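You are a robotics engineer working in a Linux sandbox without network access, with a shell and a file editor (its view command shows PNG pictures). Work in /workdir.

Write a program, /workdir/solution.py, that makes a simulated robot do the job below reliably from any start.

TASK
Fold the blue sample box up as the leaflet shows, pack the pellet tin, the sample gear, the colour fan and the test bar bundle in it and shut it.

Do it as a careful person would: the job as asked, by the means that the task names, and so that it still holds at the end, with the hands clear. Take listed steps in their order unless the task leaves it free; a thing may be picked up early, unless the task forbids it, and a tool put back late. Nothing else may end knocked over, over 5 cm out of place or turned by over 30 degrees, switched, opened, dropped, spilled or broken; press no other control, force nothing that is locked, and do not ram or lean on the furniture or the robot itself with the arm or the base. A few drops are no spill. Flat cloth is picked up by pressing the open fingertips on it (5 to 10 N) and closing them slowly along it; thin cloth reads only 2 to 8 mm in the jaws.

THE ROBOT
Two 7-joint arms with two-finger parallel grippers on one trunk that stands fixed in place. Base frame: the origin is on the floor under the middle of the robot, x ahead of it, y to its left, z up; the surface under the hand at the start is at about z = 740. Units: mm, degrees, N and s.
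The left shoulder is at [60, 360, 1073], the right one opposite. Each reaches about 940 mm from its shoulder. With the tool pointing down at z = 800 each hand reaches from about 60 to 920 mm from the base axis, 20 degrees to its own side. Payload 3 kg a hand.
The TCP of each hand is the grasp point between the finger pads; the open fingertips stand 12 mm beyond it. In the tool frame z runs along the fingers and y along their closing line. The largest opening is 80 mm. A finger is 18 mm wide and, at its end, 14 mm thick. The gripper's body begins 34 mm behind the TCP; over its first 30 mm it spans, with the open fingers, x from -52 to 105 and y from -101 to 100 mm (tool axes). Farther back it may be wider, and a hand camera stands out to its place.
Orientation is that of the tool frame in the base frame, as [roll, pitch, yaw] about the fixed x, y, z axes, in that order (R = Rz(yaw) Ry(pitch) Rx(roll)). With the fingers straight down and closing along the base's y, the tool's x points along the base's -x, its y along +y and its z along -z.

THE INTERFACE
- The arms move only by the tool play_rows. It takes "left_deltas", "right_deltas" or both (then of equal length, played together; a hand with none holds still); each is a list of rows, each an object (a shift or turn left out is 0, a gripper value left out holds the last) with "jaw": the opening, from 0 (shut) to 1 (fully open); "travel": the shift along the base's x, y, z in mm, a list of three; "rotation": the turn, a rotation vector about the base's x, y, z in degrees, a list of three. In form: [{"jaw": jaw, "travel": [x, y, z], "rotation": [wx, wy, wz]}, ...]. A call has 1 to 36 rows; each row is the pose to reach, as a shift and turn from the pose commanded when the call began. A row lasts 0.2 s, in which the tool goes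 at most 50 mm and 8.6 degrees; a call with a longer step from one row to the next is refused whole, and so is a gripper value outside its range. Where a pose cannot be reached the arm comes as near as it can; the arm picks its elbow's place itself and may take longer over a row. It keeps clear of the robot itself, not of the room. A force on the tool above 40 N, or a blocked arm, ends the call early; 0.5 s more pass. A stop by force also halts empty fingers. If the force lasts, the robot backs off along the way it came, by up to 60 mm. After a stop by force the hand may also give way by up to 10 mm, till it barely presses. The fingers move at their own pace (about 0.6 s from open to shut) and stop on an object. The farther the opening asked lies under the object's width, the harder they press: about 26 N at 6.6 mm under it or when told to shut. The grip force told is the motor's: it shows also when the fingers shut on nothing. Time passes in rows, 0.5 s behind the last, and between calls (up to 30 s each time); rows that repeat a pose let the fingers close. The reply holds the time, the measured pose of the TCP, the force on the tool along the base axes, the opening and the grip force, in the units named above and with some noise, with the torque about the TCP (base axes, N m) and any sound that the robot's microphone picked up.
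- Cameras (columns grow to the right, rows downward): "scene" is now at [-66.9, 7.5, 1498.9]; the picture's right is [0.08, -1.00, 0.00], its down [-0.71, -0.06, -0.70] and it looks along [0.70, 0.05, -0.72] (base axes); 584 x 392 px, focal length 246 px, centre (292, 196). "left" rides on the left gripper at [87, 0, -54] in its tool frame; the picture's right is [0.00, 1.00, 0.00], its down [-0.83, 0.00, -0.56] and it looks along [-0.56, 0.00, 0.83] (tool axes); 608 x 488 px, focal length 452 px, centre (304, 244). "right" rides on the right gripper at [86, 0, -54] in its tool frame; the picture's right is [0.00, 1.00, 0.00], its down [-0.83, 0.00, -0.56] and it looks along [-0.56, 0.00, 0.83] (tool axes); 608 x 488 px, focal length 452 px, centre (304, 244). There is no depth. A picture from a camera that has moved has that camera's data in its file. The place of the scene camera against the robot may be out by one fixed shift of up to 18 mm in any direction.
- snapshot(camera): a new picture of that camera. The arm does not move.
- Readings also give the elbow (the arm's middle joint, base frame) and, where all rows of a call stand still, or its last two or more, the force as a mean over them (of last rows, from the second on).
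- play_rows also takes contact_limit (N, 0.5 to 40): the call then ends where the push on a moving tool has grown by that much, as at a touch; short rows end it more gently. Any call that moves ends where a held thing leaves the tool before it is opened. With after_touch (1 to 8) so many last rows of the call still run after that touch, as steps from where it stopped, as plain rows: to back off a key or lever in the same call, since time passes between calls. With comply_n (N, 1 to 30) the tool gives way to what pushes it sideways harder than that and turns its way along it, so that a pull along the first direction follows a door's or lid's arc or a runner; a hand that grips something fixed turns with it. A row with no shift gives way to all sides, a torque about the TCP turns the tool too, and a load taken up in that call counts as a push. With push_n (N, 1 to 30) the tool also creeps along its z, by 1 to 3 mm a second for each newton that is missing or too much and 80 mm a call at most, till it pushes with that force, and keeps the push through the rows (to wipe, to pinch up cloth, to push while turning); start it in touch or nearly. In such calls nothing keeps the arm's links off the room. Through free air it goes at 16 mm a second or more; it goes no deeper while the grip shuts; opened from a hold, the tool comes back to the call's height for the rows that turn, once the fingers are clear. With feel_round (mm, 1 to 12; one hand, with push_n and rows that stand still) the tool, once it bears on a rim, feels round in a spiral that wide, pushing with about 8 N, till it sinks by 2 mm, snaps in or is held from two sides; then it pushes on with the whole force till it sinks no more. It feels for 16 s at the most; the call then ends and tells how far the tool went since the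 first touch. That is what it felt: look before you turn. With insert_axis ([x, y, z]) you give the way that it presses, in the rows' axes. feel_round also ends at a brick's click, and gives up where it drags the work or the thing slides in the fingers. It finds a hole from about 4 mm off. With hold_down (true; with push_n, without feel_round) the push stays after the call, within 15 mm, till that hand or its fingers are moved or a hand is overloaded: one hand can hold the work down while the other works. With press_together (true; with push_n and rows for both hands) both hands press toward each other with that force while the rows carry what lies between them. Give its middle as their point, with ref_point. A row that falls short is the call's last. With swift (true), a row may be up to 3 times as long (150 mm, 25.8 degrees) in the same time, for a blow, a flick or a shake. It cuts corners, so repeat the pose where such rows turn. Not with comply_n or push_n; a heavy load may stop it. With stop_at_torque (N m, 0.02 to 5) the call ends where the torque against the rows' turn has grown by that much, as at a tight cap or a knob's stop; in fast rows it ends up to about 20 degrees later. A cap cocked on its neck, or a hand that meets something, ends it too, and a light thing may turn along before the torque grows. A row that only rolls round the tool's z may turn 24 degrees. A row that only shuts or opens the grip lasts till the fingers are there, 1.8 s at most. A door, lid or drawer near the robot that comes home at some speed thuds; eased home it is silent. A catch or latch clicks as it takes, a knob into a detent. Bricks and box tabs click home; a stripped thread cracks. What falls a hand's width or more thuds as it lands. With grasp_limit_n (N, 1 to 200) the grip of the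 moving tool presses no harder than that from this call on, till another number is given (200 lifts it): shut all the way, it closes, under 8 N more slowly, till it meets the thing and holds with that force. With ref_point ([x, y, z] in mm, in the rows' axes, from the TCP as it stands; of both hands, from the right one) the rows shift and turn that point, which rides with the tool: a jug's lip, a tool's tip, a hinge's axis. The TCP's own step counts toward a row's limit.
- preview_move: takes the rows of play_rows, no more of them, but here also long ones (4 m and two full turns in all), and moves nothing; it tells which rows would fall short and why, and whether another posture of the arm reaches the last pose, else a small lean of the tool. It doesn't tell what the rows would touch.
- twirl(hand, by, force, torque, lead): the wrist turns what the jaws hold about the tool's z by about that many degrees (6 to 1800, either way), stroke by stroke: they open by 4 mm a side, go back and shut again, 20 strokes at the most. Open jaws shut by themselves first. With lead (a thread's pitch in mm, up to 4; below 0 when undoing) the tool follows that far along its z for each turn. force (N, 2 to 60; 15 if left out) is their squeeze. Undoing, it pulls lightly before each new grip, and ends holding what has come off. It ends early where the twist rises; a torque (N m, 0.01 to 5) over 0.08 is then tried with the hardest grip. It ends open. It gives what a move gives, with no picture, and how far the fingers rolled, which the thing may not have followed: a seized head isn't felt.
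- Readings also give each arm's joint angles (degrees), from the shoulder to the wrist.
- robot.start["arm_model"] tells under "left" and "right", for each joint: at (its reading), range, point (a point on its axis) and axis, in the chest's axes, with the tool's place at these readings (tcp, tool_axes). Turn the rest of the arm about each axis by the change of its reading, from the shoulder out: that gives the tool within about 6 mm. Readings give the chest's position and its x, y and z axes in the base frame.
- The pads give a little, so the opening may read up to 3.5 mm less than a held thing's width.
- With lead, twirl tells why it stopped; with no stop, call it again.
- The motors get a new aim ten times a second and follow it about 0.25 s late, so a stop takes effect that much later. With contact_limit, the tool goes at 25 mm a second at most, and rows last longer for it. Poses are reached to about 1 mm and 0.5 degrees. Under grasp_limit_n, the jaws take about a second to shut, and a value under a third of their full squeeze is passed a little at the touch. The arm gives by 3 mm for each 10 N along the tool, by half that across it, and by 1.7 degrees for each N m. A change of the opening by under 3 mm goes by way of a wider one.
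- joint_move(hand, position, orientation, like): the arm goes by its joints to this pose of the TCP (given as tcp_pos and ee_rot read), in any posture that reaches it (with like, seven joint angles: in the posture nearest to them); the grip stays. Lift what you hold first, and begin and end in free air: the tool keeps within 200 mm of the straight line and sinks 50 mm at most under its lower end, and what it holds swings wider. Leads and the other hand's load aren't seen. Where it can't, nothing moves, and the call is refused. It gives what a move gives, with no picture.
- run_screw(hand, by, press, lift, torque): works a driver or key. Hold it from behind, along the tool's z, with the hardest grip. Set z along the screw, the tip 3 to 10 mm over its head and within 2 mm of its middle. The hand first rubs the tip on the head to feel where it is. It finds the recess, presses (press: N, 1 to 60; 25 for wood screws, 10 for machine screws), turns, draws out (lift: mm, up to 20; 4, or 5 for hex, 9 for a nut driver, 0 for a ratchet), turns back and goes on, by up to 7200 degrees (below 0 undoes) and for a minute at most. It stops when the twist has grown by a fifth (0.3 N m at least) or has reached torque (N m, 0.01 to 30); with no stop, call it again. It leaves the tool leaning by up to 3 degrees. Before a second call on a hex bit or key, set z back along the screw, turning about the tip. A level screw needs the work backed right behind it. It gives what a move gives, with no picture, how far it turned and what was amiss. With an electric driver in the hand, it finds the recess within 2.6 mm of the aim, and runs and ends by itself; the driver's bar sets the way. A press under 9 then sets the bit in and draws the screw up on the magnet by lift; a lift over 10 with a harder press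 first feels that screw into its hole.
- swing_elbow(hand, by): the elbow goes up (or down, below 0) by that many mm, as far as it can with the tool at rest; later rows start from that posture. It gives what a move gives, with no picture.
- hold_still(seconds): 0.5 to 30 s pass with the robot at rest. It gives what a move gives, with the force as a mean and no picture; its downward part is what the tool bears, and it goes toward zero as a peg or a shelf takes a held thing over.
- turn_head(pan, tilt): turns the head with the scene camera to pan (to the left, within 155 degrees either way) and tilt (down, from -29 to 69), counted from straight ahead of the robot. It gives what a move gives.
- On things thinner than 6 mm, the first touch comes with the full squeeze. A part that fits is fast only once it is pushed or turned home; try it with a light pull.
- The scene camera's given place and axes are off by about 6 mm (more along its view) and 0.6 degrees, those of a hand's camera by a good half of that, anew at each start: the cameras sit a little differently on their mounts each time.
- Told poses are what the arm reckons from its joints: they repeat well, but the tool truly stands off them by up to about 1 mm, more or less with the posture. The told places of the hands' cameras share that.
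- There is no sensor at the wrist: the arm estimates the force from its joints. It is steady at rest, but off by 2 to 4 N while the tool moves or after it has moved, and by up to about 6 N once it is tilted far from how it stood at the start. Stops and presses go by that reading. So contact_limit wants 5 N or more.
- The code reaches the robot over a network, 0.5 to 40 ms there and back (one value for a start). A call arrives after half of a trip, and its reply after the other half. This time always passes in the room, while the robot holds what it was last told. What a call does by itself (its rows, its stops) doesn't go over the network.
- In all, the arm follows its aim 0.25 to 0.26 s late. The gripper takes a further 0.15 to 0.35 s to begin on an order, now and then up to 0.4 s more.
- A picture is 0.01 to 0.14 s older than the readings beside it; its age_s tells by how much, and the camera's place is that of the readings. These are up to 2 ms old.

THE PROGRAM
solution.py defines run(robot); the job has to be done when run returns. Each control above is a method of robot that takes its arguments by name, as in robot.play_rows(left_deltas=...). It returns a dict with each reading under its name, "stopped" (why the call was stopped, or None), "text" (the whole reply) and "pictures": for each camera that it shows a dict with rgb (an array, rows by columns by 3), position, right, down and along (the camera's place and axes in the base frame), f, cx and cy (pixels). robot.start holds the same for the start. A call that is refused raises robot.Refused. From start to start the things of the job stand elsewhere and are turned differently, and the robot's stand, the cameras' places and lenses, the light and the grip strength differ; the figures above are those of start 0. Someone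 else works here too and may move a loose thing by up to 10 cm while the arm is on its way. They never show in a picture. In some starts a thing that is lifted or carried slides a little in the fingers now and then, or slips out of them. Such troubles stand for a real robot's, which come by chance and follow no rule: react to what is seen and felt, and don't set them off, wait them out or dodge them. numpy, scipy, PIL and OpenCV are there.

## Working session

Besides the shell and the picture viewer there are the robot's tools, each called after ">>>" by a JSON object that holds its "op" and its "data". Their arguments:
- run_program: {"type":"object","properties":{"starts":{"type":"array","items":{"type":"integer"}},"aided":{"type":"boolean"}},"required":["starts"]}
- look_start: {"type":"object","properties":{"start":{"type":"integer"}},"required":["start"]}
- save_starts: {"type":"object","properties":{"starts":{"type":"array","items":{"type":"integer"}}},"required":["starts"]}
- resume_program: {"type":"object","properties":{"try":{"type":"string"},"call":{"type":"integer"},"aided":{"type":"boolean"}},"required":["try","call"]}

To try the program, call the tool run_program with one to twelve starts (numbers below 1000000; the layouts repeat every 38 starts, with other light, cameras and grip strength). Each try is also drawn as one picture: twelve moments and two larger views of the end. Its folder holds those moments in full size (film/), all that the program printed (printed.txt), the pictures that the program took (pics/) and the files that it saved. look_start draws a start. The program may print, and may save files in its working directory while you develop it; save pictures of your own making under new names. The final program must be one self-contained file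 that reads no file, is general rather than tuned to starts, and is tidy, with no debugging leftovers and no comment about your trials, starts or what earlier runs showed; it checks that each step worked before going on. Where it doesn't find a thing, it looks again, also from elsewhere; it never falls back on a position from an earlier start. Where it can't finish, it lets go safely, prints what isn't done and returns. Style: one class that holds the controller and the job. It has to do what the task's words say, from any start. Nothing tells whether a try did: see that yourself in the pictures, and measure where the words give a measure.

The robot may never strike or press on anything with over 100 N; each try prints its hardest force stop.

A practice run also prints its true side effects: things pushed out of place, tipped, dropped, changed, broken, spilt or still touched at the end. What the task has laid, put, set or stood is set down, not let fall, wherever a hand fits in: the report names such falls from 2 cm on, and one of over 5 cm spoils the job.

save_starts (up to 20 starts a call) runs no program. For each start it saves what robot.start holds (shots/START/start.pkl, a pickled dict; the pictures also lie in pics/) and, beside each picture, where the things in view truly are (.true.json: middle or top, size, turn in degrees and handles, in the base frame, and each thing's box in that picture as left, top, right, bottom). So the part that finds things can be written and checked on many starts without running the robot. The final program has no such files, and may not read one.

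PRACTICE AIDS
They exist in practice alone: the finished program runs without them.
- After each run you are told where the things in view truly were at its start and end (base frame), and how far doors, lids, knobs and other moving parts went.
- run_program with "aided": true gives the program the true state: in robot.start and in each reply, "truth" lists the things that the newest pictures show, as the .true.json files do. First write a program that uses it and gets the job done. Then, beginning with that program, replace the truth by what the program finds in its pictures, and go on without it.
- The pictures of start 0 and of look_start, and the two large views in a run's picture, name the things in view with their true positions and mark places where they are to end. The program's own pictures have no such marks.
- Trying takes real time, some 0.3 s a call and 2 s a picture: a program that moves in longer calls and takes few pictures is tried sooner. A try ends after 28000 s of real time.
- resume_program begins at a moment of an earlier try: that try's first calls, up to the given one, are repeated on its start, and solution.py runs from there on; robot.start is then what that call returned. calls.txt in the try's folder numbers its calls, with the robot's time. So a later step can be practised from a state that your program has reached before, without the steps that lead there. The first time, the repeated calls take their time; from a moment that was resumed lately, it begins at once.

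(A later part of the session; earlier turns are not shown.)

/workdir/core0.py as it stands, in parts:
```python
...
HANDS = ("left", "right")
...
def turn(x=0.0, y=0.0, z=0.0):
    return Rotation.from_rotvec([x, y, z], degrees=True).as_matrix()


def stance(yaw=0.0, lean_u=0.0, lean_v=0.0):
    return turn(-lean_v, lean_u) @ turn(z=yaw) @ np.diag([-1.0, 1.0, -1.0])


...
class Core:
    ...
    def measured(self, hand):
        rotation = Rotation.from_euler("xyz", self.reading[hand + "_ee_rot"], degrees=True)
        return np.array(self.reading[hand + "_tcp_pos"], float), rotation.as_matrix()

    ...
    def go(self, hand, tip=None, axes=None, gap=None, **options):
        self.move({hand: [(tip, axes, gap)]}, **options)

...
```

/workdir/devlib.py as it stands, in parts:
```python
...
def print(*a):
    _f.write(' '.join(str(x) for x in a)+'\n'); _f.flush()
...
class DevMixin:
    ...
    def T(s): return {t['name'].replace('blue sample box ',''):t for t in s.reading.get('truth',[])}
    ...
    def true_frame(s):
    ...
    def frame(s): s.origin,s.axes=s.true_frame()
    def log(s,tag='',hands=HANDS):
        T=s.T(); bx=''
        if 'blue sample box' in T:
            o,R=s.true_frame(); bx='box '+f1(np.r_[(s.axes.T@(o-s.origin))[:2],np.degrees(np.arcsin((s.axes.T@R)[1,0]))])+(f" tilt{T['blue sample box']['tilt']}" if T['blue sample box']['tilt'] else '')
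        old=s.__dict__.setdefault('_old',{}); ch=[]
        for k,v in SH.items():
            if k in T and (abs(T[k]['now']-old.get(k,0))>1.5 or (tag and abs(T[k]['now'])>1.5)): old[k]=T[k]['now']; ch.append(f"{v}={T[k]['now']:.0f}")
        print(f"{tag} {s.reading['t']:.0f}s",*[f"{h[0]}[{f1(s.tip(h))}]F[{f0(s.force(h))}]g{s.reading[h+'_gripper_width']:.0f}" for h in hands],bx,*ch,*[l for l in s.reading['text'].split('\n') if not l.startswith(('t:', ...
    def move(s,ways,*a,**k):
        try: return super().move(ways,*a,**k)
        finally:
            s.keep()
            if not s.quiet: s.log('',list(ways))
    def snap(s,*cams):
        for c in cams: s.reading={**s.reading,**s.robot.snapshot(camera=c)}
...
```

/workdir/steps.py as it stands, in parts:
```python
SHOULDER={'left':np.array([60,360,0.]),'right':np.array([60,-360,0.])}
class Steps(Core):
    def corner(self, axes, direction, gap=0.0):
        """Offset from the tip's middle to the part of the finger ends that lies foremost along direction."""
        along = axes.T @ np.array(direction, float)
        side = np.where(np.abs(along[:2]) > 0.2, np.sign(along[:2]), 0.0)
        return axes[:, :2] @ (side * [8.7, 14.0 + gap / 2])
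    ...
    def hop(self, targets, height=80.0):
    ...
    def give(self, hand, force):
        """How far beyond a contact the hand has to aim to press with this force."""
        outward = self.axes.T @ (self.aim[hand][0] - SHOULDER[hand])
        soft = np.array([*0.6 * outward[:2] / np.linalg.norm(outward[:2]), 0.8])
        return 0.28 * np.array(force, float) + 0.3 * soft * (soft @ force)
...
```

```bash
cd /workdir && cat exp_tuck.py && cat devlib.py && cat exp.py && cat tail.py && cat b.sh last.sh && cat ortho.py && cat kin.py
```

```text
class Dev(DevMixin,Steps):
    def job(s):
        def run(pts,**k): s.move({'left':list(pts)},**k)
        def cage(a,v,lift=0):
            lean=90-a+np.degrees(np.arcsin((12.7*sin(a)+1.5)/80))
            axes=stance(0,0,lean)
            return np.array([0,v,40+lift])-40*axes[:,1],axes,80
        axes=stance(90,0,-35)
        def point(v,z): return np.array([0,v,z])-s.corner(axes,[0,1,0]),axes,80
        def nose(a,f,r=33):
            return point(88.5-163*sin(a)-r*sin(a+f)+1.5*cos(a+f),52.7+163*cos(a)+r*cos(a+f)+1.5*sin(a+f))
        s.move({'right':[point(-140,46)]},speed=80)
        for v in (-110,-100,-92,-84): s.move({'right':[point(v,46)]},speed=25)
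        s.move({'right':[point(-92,46),point(-118,50),point(-118,85),nose(72,40,36)]},speed=40)
        for f in (57,72,87,100): s.move({'right':[nose(72,f)]},speed=20)
        s.snap('right')
        s.move({'left':[cage(79,90)],'right':[nose(76,98,30)]},speed=15)
        run([cage(84,90)],speed=15)
        s.move({'right':[([0,-125,75],)]},speed=60)
        for a in (88,91,94): run([cage(a,90)],speed=15)
        s.wait(15); s.log('SHUT')
        run([cage(94,93,6),cage(94,98,20),cage(94,104,80)],speed=20); s.log('FREE')
        s.wait(5); s.log('FREE')
        s.wait(30); s.log('FREE')

import time, traceback
np.set_printoptions(precision=1,suppress=True,linewidth=200)
_f=open('log.txt','w')
def print(*a):
    _f.write(' '.join(str(x) for x in a)+'\n'); _f.flush()
SH={'left side':'LS','right side':'RS','left front ear':'LFE','right front ear':'RFE','left back ear':'LBE','right back ear':'RBE','front wall':'FW','wall top':'WT','inner wall':'IW','back wall':'BW','lid':'LID','lid flap':'FL','left lid wing':'LW','right lid wing':'RW'}
PIV={'left side':(-91.5,0),'right side':(91.5,0),'front wall':(0,-86.5),'back wall':(0,86.5)}
def f1(v): return ','.join(f'{x:.1f}' for x in v)
def f0(v): return ','.join(f'{x:.0f}' for x in v)
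HB=np.array([[-9,9,-62,62,0,46],[-20,20,-102,102,46,76],[-32,32,-100,100,76,112],[-45,45,-45,45,112,300],[-52,-20,-18,18,50,100],[68,105,-22,22,48,95],[20,90,-15,15,80,115]],float)
HP=np.concatenate([np.stack(np.meshgrid(*[np.linspace(b[2*i],b[2*i+1],int((b[2*i+1]-b[2*i])/16)+2) for i in range(3)]),-1).reshape(-1,3) for b in HB])
def handgap(a,b):
    W=a[0]+(HP*[1,1,-1]+[0,0,12])@a[1].T
    P=((W-b[0])@b[1]-[0,0,12])*[1,1,-1]
    return np.linalg.norm(np.maximum(np.maximum(HB[None,:,0::2]-P[:,None],P[:,None]-HB[None,:,1::2]),0),axis=2).min()
class DevMixin:
    def play(s,rows,**k):
        n=max(len(r) for r in rows.values())
        g=[handgap(*[rows[h][i] if h in rows else s.aim[h] for h in HANDS]) for i in range(n-1,-1,-3)]
        if min(g)<15: print('!!handgap',round(min(g)))
        return super().play(rows,**k)
    quiet=False
    def T(s): return {t['name'].replace('blue sample box ',''):t for t in s.reading.get('truth',[])}
    def ang(s,n): return s.T().get(n,{}).get('now',np.nan)
    def true_frame(s):
        T=s.T(); b=T['blue sample box']; A=[(0,0)];B=[b['centre'][:2]]
        for k,p in PIV.items():
            if k in T: A.append(p);B.append(T[k]['pivot'][:2])
        a=np.radians(b['yaw']);ev=np.array([-np.sin(a),np.cos(a)])
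        for k in('lid','lid flap','inner wall','wall top'):
            if k in T:
                for w in('pivot','centre'): B.append(T[k][w][:2]);A.append((0,(np.array(B[-1])-B[0])@ev))
        A=np.array(A,float);B=np.array(B);a0=A-A.mean(0);b0=B-B.mean(0)
        yaw=np.degrees(np.arctan2((a0[:,0]*b0[:,1]-a0[:,1]*b0[:,0]).sum(),(a0*b0).sum()))
        R=turn(z=yaw); return np.r_[B.mean(0)-R[:2,:2]@A.mean(0),740.],R
    def frame(s): s.origin,s.axes=s.true_frame()
    def log(s,tag='',hands=HANDS):
        T=s.T(); bx=''
        if 'blue sample box' in T:
            o,R=s.true_frame(); bx='box '+f1(np.r_[(s.axes.T@(o-s.origin))[:2],np.degrees(np.arcsin((s.axes.T@R)[1,0]))])+(f" tilt{T['blue sample box']['tilt']}" if T['blue sample box']['tilt'] else '')
        old=s.__dict__.setdefault('_old',{}); ch=[]
        for k,v in SH.items():
            if k in T and (abs(T[k]['now']-old.get(k,0))>1.5 or (tag and abs(T[k]['now'])>1.5)): old[k]=T[k]['now']; ch.append(f"{v}={T[k]['now']:.0f}")
        print(f"{tag} {s.reading['t']:.0f}s",*[f"{h[0]}[{f1(s.tip(h))}]F[{f0(s.force(h))}]g{s.reading[h+'_gripper_width']:.0f}" for h in hands],bx,*ch,*[l for l in s.reading['text'].split('\n') if not l.startswith(('t:','left_','right_','chest','head','left joints','right joints','stops so'))])
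    def move(s,ways,*a,**k):
        try: return super().move(ways,*a,**k)
        finally:
            s.keep()
            if not s.quiet: s.log('',list(ways))
    def snap(s,*cams):
        for c in cams: s.reading={**s.reading,**s.robot.snapshot(camera=c)}
    def keep(s):
        import pickle
        K=s.__dict__.setdefault('_kept',[])
        K.append((s.reading['t'],np.r_[s.reading['left_tcp_pos'],s.reading['right_tcp_pos']],pickle.dumps({k:v for k,v in s.__dict__.items() if k not in('robot','reading') and k[0]!='_'})))
        pickle.dump(K,open('state.pkl','wb'))
        D=s.__dict__.setdefault('_D',[])
        for h in HANDS: D.append(dict(t=s.reading['t'],h=h,aim=s.aim[h],meas=s.measured(h),q=s.reading[h+'_joint angles'],F=s.reading[h+'_force'],T=s.reading[h+'_wrist_torque']))
        pickle.dump(D,open('D.pkl','wb'))
    def resume(s):
        import pickle,glob
        if s.reading['t']<1: return
        P=np.r_[s.reading['left_tcp_pos'],s.reading['right_tcp_pos']]
        for f in sorted(glob.glob('/workdir/runs/*/state.pkl'))[::-1]:
            for t,p,st in pickle.load(open(f,'rb'))[::-1]:
                if abs(t-s.reading['t'])<1.5 and np.abs(p-P).max()<1.5:
                    s.__dict__.update(pickle.loads(st)); print('state from',f,t); s.quiet=False; return
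        print('no state: resync')
        s.move({h:[(s.tip(h,True)+[0,0,12],)] for h in HANDS},dwell=2)
        for h in HANDS: s.aim[h]=s.measured(h)
class Dev(DevMixin,Steps):
    def job(s):
        def run(pts,**k): s.move({'left':list(pts)},**k)
        def cage(a,v,lift=0):
            lean=90-a+np.degrees(np.arcsin((12.7*sin(a)+1.5)/80))
            axes=stance(0,0,lean)
            return np.array([0,v,40+lift])-40*axes[:,1],axes,80
        axes=stance(90,0,-35)
        def point(v,z): return np.array([0,v,z])-s.corner(axes,[0,1,0]),axes,80
        def nose(a,f,r=33):
            return point(88.5-163*sin(a)-r*sin(a+f)+1.5*cos(a+f),52.7+163*cos(a)+r*cos(a+f)+1.5*sin(a+f))
        s.move({'right':[point(-140,46)]},speed=80)
        for v in (-110,-100,-92,-84): s.move({'right':[point(v,46)]},speed=25)
        s.move({'right':[point(-92,46),point(-118,50),point(-118,85),nose(72,40,36)]},speed=40)
        for f in (57,72,87,100): s.move({'right':[nose(72,f)]},speed=20)
        s.snap('right')
        s.move({'left':[cage(79,90)],'right':[nose(76,98,30)]},speed=15)
        run([cage(84,90)],speed=15)
        s.move({'right':[([0,-125,75],)]},speed=60)
        for a in (88,91,94): run([cage(a,90)],speed=15)
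        s.wait(15); s.log('SHUT')
        run([cage(94,93,6),cage(94,98,20),cage(94,104,80)],speed=20); s.log('FREE')
        s.wait(5); s.log('FREE')
        s.wait(30); s.log('FREE')
def run(robot):
    d=Dev(robot)
    try: d.resume(); d.job()
    except Exception: print(traceback.format_exc()[-700:])
cd /workdir; cat core0.py steps.py devlib.py exp.py tail.py > solution.py
d=$(ls -d /workdir/runs/* | tail -1); echo $d; cat $d/log.txt; cat $d/printed.txt | tail -20; ls $d/pics | grep png | tr '\n' ' '; date
import json,numpy as np,cv2
def load(f):
    d=json.load(open(f.replace('.png','.json'))); d['rgb']=cv2.imread(f)[:,:,::-1].copy(); return d
def proj(c,P):
    Q=P-np.array(c['position']); z=Q@np.array(c['along'])
    return np.stack([c['cx']+c['f']*(Q@np.array(c['right']))/z,c['cy']+c['f']*(Q@np.array(c['down']))/z],-1)
if __name__=='__main__':
    a=np.radians(15.8);c0=np.array([618,35,743.])
    S=3
    v,u=np.meshgrid(np.arange(360,-220,-1/S),np.arange(160,-160,-1/S))
    P=c0+np.stack([u*np.cos(a)-v*np.sin(a),u*np.sin(a)+v*np.cos(a),0*u],-1)
    out=np.zeros(u.shape+(3,),np.uint8);best=np.full(u.shape,1e9)
    for n in (18,20,23,25):
        c=load(f'runs/002_start0/pics/0{n}_left.png');p=proj(c,P).astype(np.float32)
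        im=cv2.remap(c['rgb'],p[...,0]-.5,p[...,1]-.5,cv2.INTER_CUBIC)
        d=np.abs(p[...,0]-304);m=d<best;out[m]=im[m];best[m]=d[m]
    out=np.clip(out*1.4,0,255).astype(np.uint8)
    for k in range(-200,360,50):
        x=int((360-k)*S);cv2.line(out,(x,0),(x,12),(255,0,0));cv2.putText(out,str(k),(x,25),0,.5,(255,0,0))
    for k in range(-150,160,50):
        x=int((160-k)*S);cv2.line(out,(0,x),(12,x),(255,0,0));cv2.putText(out,str(k),(14,x),0,.5,(255,0,0))
    cv2.imwrite('pics/o.png',out[:,:,::-1])
import numpy as np,pickle
from scipy.spatial.transform import Rotation as Rot
S=pickle.load(open('/workdir/shots/0/start.pkl','rb')); AM=S['arm_model']; CH=np.array([0,0,1073.1])
def rot(a,t):
    a=np.array(a);a=a/np.linalg.norm(a);K=np.array([[0,-a[2],a[1]],[a[2],0,-a[0]],[-a[1],a[0],0]]);return np.eye(3)+np.sin(t)*K+(1-np.cos(t))*K@K
def fk(h,q):
    m=AM[h];R=np.eye(3);t=np.zeros(3);P=[];A=[]
    for i in range(7):
        p=np.array(m['point'][i]);a=np.array(m['axis'][i])
        P.append(R@p+t+CH);A.append(R@a)
        Ri=rot(a,np.radians(q[i]-m['at'][i]));t=t+R@(p-Ri@p);R=R@Ri
    return R@np.array(m['tcp'])+t+CH,R@np.array(m['tool_axes']).T,np.array(P),np.array(A)
def caps(h,q,sg=None):
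    p,R,P,A=fk(h,q)
    sg=sg or (1 if h=='right' else -1)
    f=A[4]*(1 if h=='right' else -1); y=A[5]*sg; W=P[4]; z=R[:,2]
    return [(P[1],P[2],62),(P[3]-A[3]*55,P[3]+A[3]*55,58),(W-310*f,W-210*f,58),(W-200*f+70*y,W-40*f+90*y,32),(W-10*y,W+80*y,50),(p-255*z,p-150*z,45),(W,p-207*z,48)]

from lib0 import ori,rz,DOWN
import builtins;print=builtins.print
def ik(h,q,p,R,n=None):
    q=np.array(q,float);p0,R0,_,_=fk(h,q);w=Rot.from_matrix(R@R0.T).as_rotvec()
    n=n or int(max(np.linalg.norm(p-p0)/30,np.linalg.norm(w)/.1))+1;rg=np.array(AM[h]['range'])
    for i in list(range(1,n+1))+[n]*3:
        pt=p0+(p-p0)*i/n;Rt=Rot.from_rotvec(w*i/n).as_matrix()@R0
        pc,Rc,P,A=fk(h,q)
        e=np.r_[(pt-pc)/300,Rot.from_matrix(Rt@Rc.T).as_rotvec()]
        J=np.vstack([np.cross(A,pc-P).T/300,A.T])
        q=np.clip(q+np.degrees(J.T@np.linalg.solve(J@J.T+1e-4*np.eye(6),e)),rg[:,0],rg[:,1])
    return q
def gap(ql,qr):
    t=np.linspace(0,1,8)[:,None];best=(1e9,)
    for i,(a,b,r) in enumerate(caps('left',ql)):
        for j,(c,d,s) in enumerate(caps('right',qr)):
            D=np.linalg.norm((a+(b-a)*t)[:,None]-(c+(d-c)*t)[None],axis=2).min()-r-s
            best=min(best,(round(D),i,j))
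    return best
BOX=[(558,20,7),(435,-60,0),(435,60,10),(520,-80,-5),(520,80,12),(605,-50,10),(605,50,-3),(605,0,3)]
def pose(box,h,q,Q,q0=None):
    A=rz(box[2]);R=A@Q;p=np.array([box[0],box[1],740])+A@np.array(q,float)-12*R[:,2]
    return ik(h,S[h+'_joint angles'] if q0 is None else q0,p,R)
def test(name,l,L,r,Rr):
    o=[];m=[]
    for b in BOX:
        ql,qr=pose(b,'left',l,L),pose(b,'right',r,Rr);o.append(gap(ql,qr)[0])
        rg=np.array(AM['left']['range']);m.append([np.minimum(q-rg[:,0],rg[:,1]-q) for q in (ql,qr)])
    m=np.min(m,0);print(name,o,'margins',[(int(x.argmin())+1,int(x.min())) for x in m])
```

```bash
cd /workdir && cat mont.py tops.py show_truth.py && ls shots/3 shots/3/pics && cat shots/3/pics/000_scene.true.json | head -c 2500
```

```text
import sys
from PIL import Image, ImageDraw
def mont(fs,out,cols=3,rot=False,scale=1):
    ims=[Image.open(f).convert('RGB') for f in fs]
    if rot: ims=[i.rotate(180) if 'scene' not in f else i for i,f in zip(ims,fs)]
    ims=[i.resize((int(i.width*scale),int(i.height*scale)),Image.LANCZOS) for i in ims]
    w=max(i.width for i in ims);h=max(i.height for i in ims)
    cols=min(cols,len(ims))
    W=Image.new('RGB',(cols*w,((len(ims)+cols-1)//cols)*h))
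    for k,i in enumerate(ims):
        ImageDraw.Draw(i).text((3,3),fs[k].split('/')[-1],fill=(255,255,0))
        W.paste(i,((k%cols)*w,(k//cols)*h))
    W.save(out)
if __name__=='__main__':
    mont(sys.argv[4:],'/workdir/pics/m.png',int(sys.argv[1]),int(sys.argv[2]),float(sys.argv[3]))
import json,glob,numpy as np,cv2,pickle
from ortho import proj
out=[]
for s in range(20):
    T={}
    for f in sorted(glob.glob(f'shots/{s}/pics/*.true.json')):
        for t in json.load(open(f))['things']: T[t['name']]=t
    st=pickle.load(open(f'shots/{s}/start.pkl','rb'))
    print(s,*[f"{n.split()[-1][:4]}({t['centre'][0]:.0f},{t['centre'][1]:.0f},{t['yaw']:.0f})" for n,t in T.items() if 'moves' not in t and 'centre' in t], 'z',T['blue sample box']['foot_top_z'][0], 'head',st['head pan, tilt'], np.round(st['left_tcp_pos']), np.round(st['right_tcp_pos']))
    c=st['pictures']['scene']
    y,x=np.meshgrid(np.arange(950,-850,-5.),np.arange(1250,250,-5.))
    p=proj(c,np.stack([x,y,0*x+741],-1)).astype(np.float32)
    im=cv2.remap(c['rgb'],p[...,0]-.5,p[...,1]-.5,cv2.INTER_LINEAR)
    cv2.putText(im,str(s),(3,15),0,.5,(255,255,0))
    for yy in(-600,0,600): cv2.line(im,(int((950-yy)/5),190),(int((950-yy)/5),200),(255,255,0))
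    out.append(im)
cv2.imwrite('pics/m.png',np.vstack([np.hstack(out[i:i+4]) for i in range(0,20,4)])[:,:,::-1])
import json,sys,glob
for s in range(38):
    try: fs=sorted(glob.glob(f'shots/{s}/pics/*.true.json'))
    except: continue
    if not fs: continue
    T={}
    for f in fs:
        for t in json.load(open(f))['things']: T[t['name']]=t
    print(s, end=' ')
    for n,t in T.items():
        if 'moves' not in t: print('|',n[-10:], [int(v) for v in t.get('centre',t.get('top'))[:2]], [int(v) for v in t['size']], int(t['yaw']),end=' ')
    print()
shots/3:
pics
start.pkl

shots/3/pics:
000_left.json
000_left.png
000_left.true.json
000_right.json
000_right.png
000_right.true.json
000_scene.json
000_scene.png
000_scene.true.json
{"time_s": 0.0, "things": [{"name": "blue sample box", "centre": [680.0, -79.0, 741.0], "size": [183.0, 173.0, 3.0], "yaw": 5.0, "tilt": 0, "foot_top_z": [740.0, 743.0], "box": [279, 185, 324, 218]}, {"name": "pellet tin", "centre": [551.0, -295.0, 749.0], "size": [48.0, 48.0, 19.0], "yaw": -156.0, "tilt": 0, "foot_top_z": [740.0, 759.0], "box": [350, 214, 362, 226]}, {"name": "blue sample box inside", "top": [680.0, -77.0, 743.0], "size": [156.0, 136.0], "yaw": 5.0}, {"name": "sample gear", "centre": [585.0, -383.0, 748.0], "size": [47.0, 47.0, 16.0], "yaw": -81.0, "tilt": 0, "foot_top_z": [740.0, 756.0], "box": [369, 208, 381, 219]}, {"name": "colour fan", "centre": [760.0, 390.0, 748.0], "size": [70.0, 34.0, 17.0], "yaw": -156.0, "tilt": 0, "foot_top_z": [740.0, 757.0], "box": [192, 184, 203, 198]}, {"name": "test bar bundle", "centre": [882.0, 208.0, 748.0], "size": [75.0, 18.0, 16.0], "yaw": -41.0, "tilt": 0, "foot_top_z": [740.0, 756.0], "box": [233, 168, 247, 179]}, {"name": "blue sample box left lid wing", "centre": [554.0, 133.0, 741.0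], "handles": [[538.0, 144.0, 741.0]], "moves": "turns", "axis": [-0.09, 1.0, 0.0], "pivot": [574.0, 132.0, 741.0], "now": 0.0, "shut_open": [90.0, 0.0], "box": [233, 219, 269, 231]}, {"name": "blue sample box lid", "centre": [661.0, 139.0, 741.0], "moves": "turns", "axis": [1.0, 0.09, 0.0], "pivot": [668.0, 58.0, 741.0], "now": 0.0, "shut_open": [90.0, 0.0], "box": [231, 190, 271, 223]}, {"name": "blue sample box inner wall", "centre": [694.0, -248.0, 741.0], "handles": [[696.0, -265.0, 741.0]], "moves": "turns", "axis": [-1.0, -0.09, 0.0], "pivot": [692.0, -223.0, 741.0], "now": -0.0, "shut_open": [90.0, 0.0], "box": [328, 184, 349, 212]}, {"name": "blue sample box wall top", "centre": [692.0, -220.0, 741.0], "moves": "turns", "axis": [-1.0, -0.09, 0.0], "pivot": [692.0, -216.0, 741.0], "now": -0.0, "shut_open": [90.0, 0.0], "box": [327, 184, 338, 212]}, {"name": "blue sample box left back ear", "centre": [553.0, 22.0, 741.0], "handles": [[562.0, 45.0, 741.0]], "moves": "turns", "axis": [1.0, 0.09, 0.0], "pivot": [555.0, -6.0, 741.0], "now": 0.0, "shut_open": [90.0, 0.0], "box": [270, 219, 286, 229]}, {"name": "blue sample box left front ear", "centre": [573.0, -201.0, 741.0], "handles": [[585.0, -223.0, 741.0]], "moves": "turns", "axis": [-1.0, -0.09, 0.0], "pivot": [570.0, -172.0, 741.0], "now": -0.0, "shut_open": [90.0, 0.0], "box": [324, 213, 340, 223]}, {"name": "blue sample box front wall", "centre": [689.0, 
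```

View /workdir/start0/pics/000_scene.png

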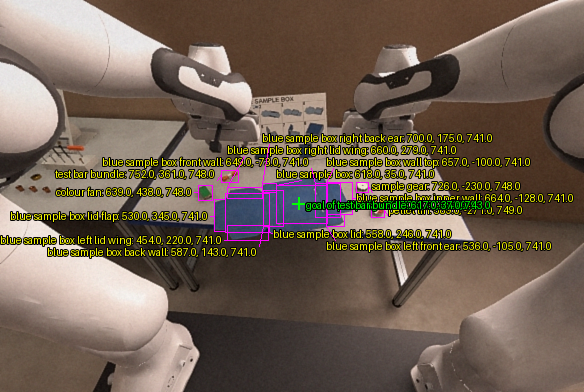

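```bash
cd /workdir && python tops.py
```

```text
0 box(618,35,16) tin(589,-271,-36) gear(726,-230,174) fan(639,438,-140) bund(752,361,-43) z 740.0 head [4.5, 45.7] [ 557.  260. 1040.] [ 608. -186. 1032.]
1 box(583,-43,-9) tin(528,-331,38) gear(747,-253,-10) fan(467,320,173) bund(750,389,115) z 740.0 head [-3.8, 49.5] [ 552.  237. 1002.] [ 598. -263.  997.]
2 box(649,-116,22) tin(486,-370,80) gear(752,-431,95) fan(627,332,-12) bund(489,279,-143) z 740.0 head [-3.5, 48.1] [554. 104. 974.] [ 484. -284. 1039.]
3 box(680,-79,5) tin(551,-295,-156) gear(585,-383,-81) fan(760,390,-156) bund(882,208,-41) z 740.0 head [-3.0, 44.0] [ 566.  142. 1049.] [ 634. -265. 1062.]
4 box(537,-134,4) tin(824,-393,66) gear(562,-463,61) fan(523,295,-147) bund(815,240,-10) z 740.0 head [-4.4, 46.5] [ 480.   75. 1030.] [ 432. -327. 1028.]
5 box(676,49,12) tin(772,-245,-164) gear(666,-222,27) fan(768,486,109) bund(836,597,138) z 740.0 head [8.5, 43.8] [ 321.  689. 1025.] [ 646. -131. 1075.]
6 box(547,-63,3) tin(521,-315,54) gear(773,-353,128) fan(566,366,-92) bund(706,271,-68) z 740.0 head [4.6, 49.2] [ 557.  148. 1030.] [ 524. -256. 1053.]
7 box(620,-88,1) tin(486,-382,-44) gear(640,-356,-96) fan(443,110,88) bund(722,321,169) z 740.0 head [-4.2, 49.7] [ 523.  102. 1061.] [ 583. -350. 1007.]
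8 box(711,-86,26) tin(655,-440,-33) gear(520,-112,172) fan(563,301,101) bund(705,340,-67) z 740.0 head [-0.1, 47.2] [ 553.  174. 1070.] [ 603. -288. 1017.]
9 box(683,-86,24) tin(716,-361,-139) gear(566,-323,-53) fan(649,307,152) bund(795,356,-128) z 740.0 head [-1.1, 44.8] [542. 251. 987.] [ 583. -262.  974.]
10 box(583,98,-14) tin(485,-325,6) gear(624,-180,-3) fan(647,529,80) bund(457,423,100) z 740.0 head [1.7, 51.2] [ 572.  394. 1008.] [ 529. -170. 1075.]
11 box(584,9,31) tin(445,-248,164) gear(767,-270,157) fan(509,440,-145) bund(769,454,-90) z 740.0 head [11.2, 49.3] [ 516.  274. 1058.] [ 608. -229. 1014.]
12 box(558,20,7) tin(603,-330,-19) gear(857,-206,-154) fan(733,462,65) bund(495,426,-66) z 740.0 head [4.5, 46.3] [450. 272. 989.] [ 477. -204.  977.]
13 box(609,19,31) tin(525,-381,-41) gear(740,-362,49) fan(589,464,-166) bund(612,362,-153) z 740.0 head [1.3, 48.0] [ 467.  242. 1007.] [ 500. -177. 1057.]
14 box(561,29,16) tin(517,-250,-165) gear(679,-344,34) fan(806,263,31) bund(708,330,22) z 740.0 head [-2.8, 47.1] [604. 289. 991.] [ 591. -229. 1080.]
15 box(615,31,10) tin(620,-359,-129) gear(423,-176,40) fan(458,485,161) bund(678,521,92) z 740.0 head [10.1, 50.1] [ 593.  351. 1050.] [ 526. -122. 1078.]
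16 box(503,162,-6) tin(439,-263,-120) gear(527,-122,-50) fan(692,517,134) bund(574,603,-99) leaf(823,201,-90) z 740.0 head [10.0, 50.5] [ 381.  403. 1051.] [643. -20. 972.]
17 box(689,29,-13) tin(516,-339,-31) gear(594,-274,9) fan(512,365,-27) bund(658,430,-164) z 740.0 head [0.4, 48.0] [478. 247. 972.] [ 582. -203. 1039.]
18 box(701,100,13) tin(540,-201,74) gear(705,-178,-145) fan(824,447,-68) bund(634,512,49) z 740.0 head [13.4, 46.6] [ 453.  318. 1066.] [ 557. -178. 1045.]
19 box(498,-16,29) tin(466,-301,75) gear(525,-431,174) fan(499,355,-42) bund(637,305,119) z 740.0 head [-2.2, 52.4] [ 558.  254. 1065.] [ 521. -187. 1016.]
```

View /workdir/pics/m.png

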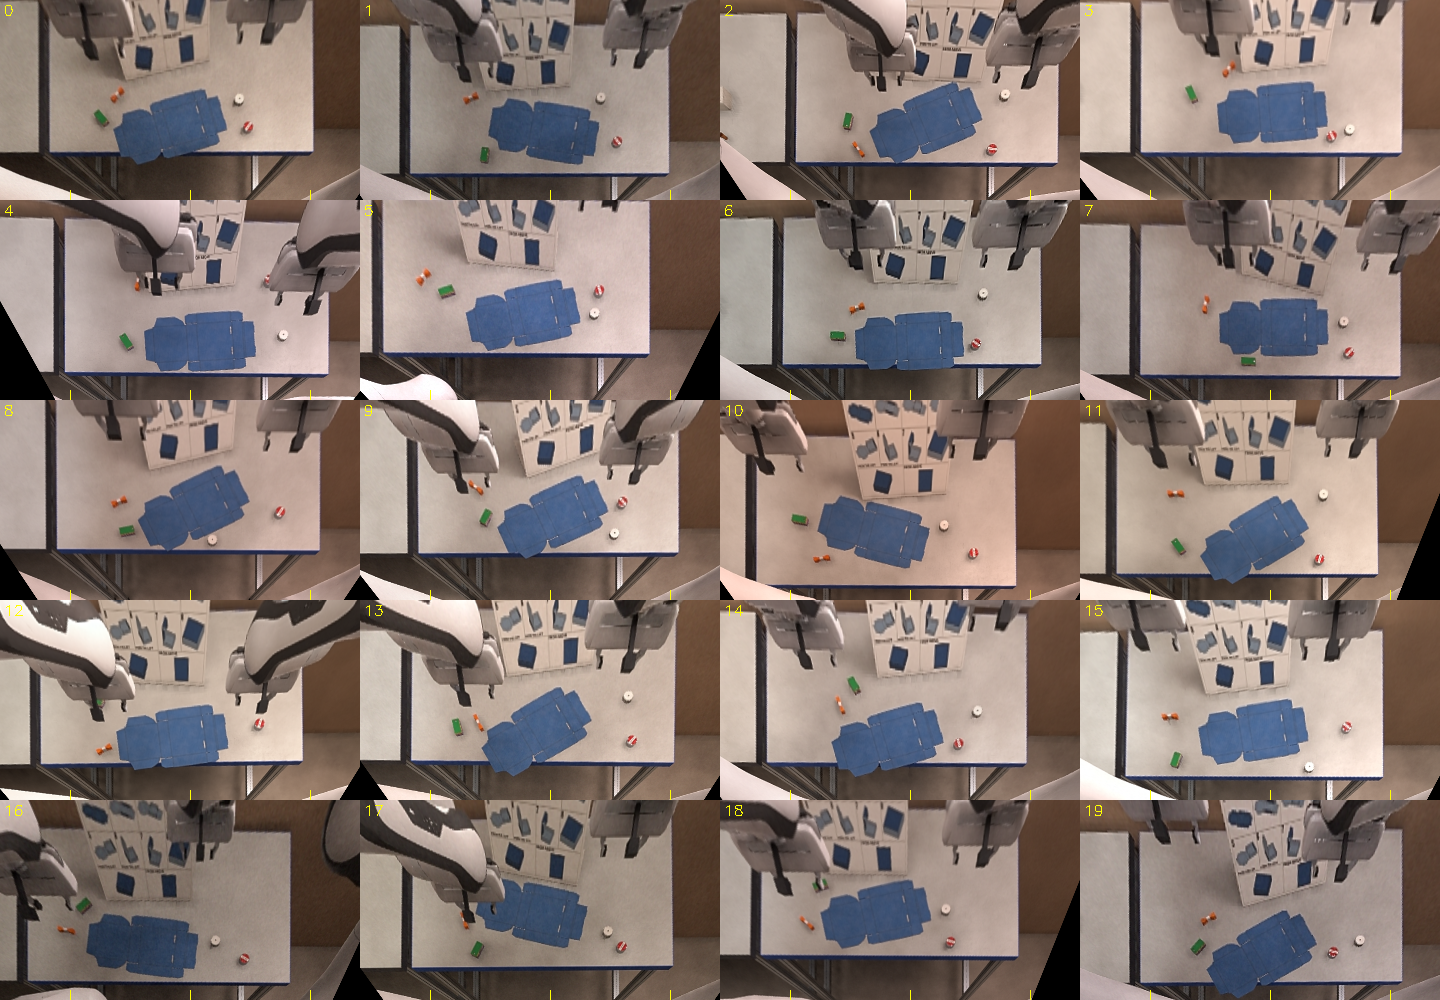

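```bash
cd /workdir && ls runs/054_start12 runs/054_start12/pics && cat > exp.py <<'EOF'
import pickle
class Dev(DevMixin,Steps):
    def shot(s,tag,*cams):
        L=s.__dict__.setdefault('_L',[]); K=s.__dict__.setdefault('_K',{})
        pics={}
        for c in cams:
            s.snap(c); pics[c]=s.reading['pictures'][c]; K.update(s.T())
        L.append(dict(tag=tag,pics=pics,truth=dict(K),pose={h:s.measured(h) for h in HANDS},reading={k:v for k,v in s.reading.items() if k not in('pictures','truth')}))
        pickle.dump(L,open('looks.pkl','wb'))
    def job(s):
        s.shot('start','scene')
        s.move({'left':[([400,360,478],stance(),80)],'right':[([400,-360,478],stance(),80)]},dwell=1)
        s.reading=s.robot.turn_head(pan=5,tilt=48)
        s.shot('survey','left','right','scene')
        box=s.true_frame(); K=s._K
        for h,names in (('left',('colour fan','test bar bundle')),('right',('pellet tin','sample gear'))):
            for n in names:
                c=np.array(K[n]['centre'][:2]); d=c-SHOULDER[h][:2]; r=np.linalg.norm(d)
                c=c-d/r*max(0,r-700)
                try:
                    s.hop({h:([*c,200],stance(),80)},height=280); s.shot('far '+n,h)
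                    if c[0]<680:
                        s.hop({h:([*c,70],stance(),80)},height=70); s.shot('near '+n,h)
                except Trouble as e: print(e)
            s.hop({h:([450,SHOULDER[h][1],300],stance(),80)},height=280)
        s.origin,s.axes=box
        def home(): s.hop({'left':([0,290,230],stance(-90),80),'right':([0,-150,230],stance(90),80)},height=230)
        home(); s.shot('home','left','right','scene')
        s.hop({'left':([-110,270,250],stance(),80),'right':([-110,-120,250],stance(),80)},height=230); s.shot('cal','left','right')
        home()
        s.snap('scene'); s.frame()
        A=stance(90,0,-19)
        for du,dv,dy in ((0,0,-8),(-15,60,0),(20,-60,0)):
            spot=np.array([0,-77.5,1.5])-s.corner(A,[0,0,-1],80)
            s.hop({'right':(spot+[0,0,40],A,80)}); s.shot('slots','right')
            s.go('right',spot+[0,0,5],speed=60)
            s.go('right',spot+s.give('right',[0,0,-8]),speed=12,dwell=1)
            R=turn(z=dy)
            try: s.go('right',R@spot+[du,dv,0]+s.give('right',[0,0,-8]),R@A,speed=40,dwell=2)
            except Trouble as e: print(e)
            s.log('DRAGGED')
            home(); s.shot('home','left','right','scene'); s.log('HOME'); s.frame()
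        s.hop({'right':(spot+[0,0,5],A,80)})
        s.go('right',spot+s.give('right',[0,0,-8]),speed=12,dwell=1)
        s.go('right',spot+[0,70,0]+s.give('right',[0,0,-8]),speed=40,dwell=2)
        home()
EOF
./b.sh
```

```text
runs/054_start12:
D.pkl
calls.txt
film
film.png
log.txt
pics
printed.txt
solution.py
state.pkl

runs/054_start12/pics:
207_right.json
207_right.png
```

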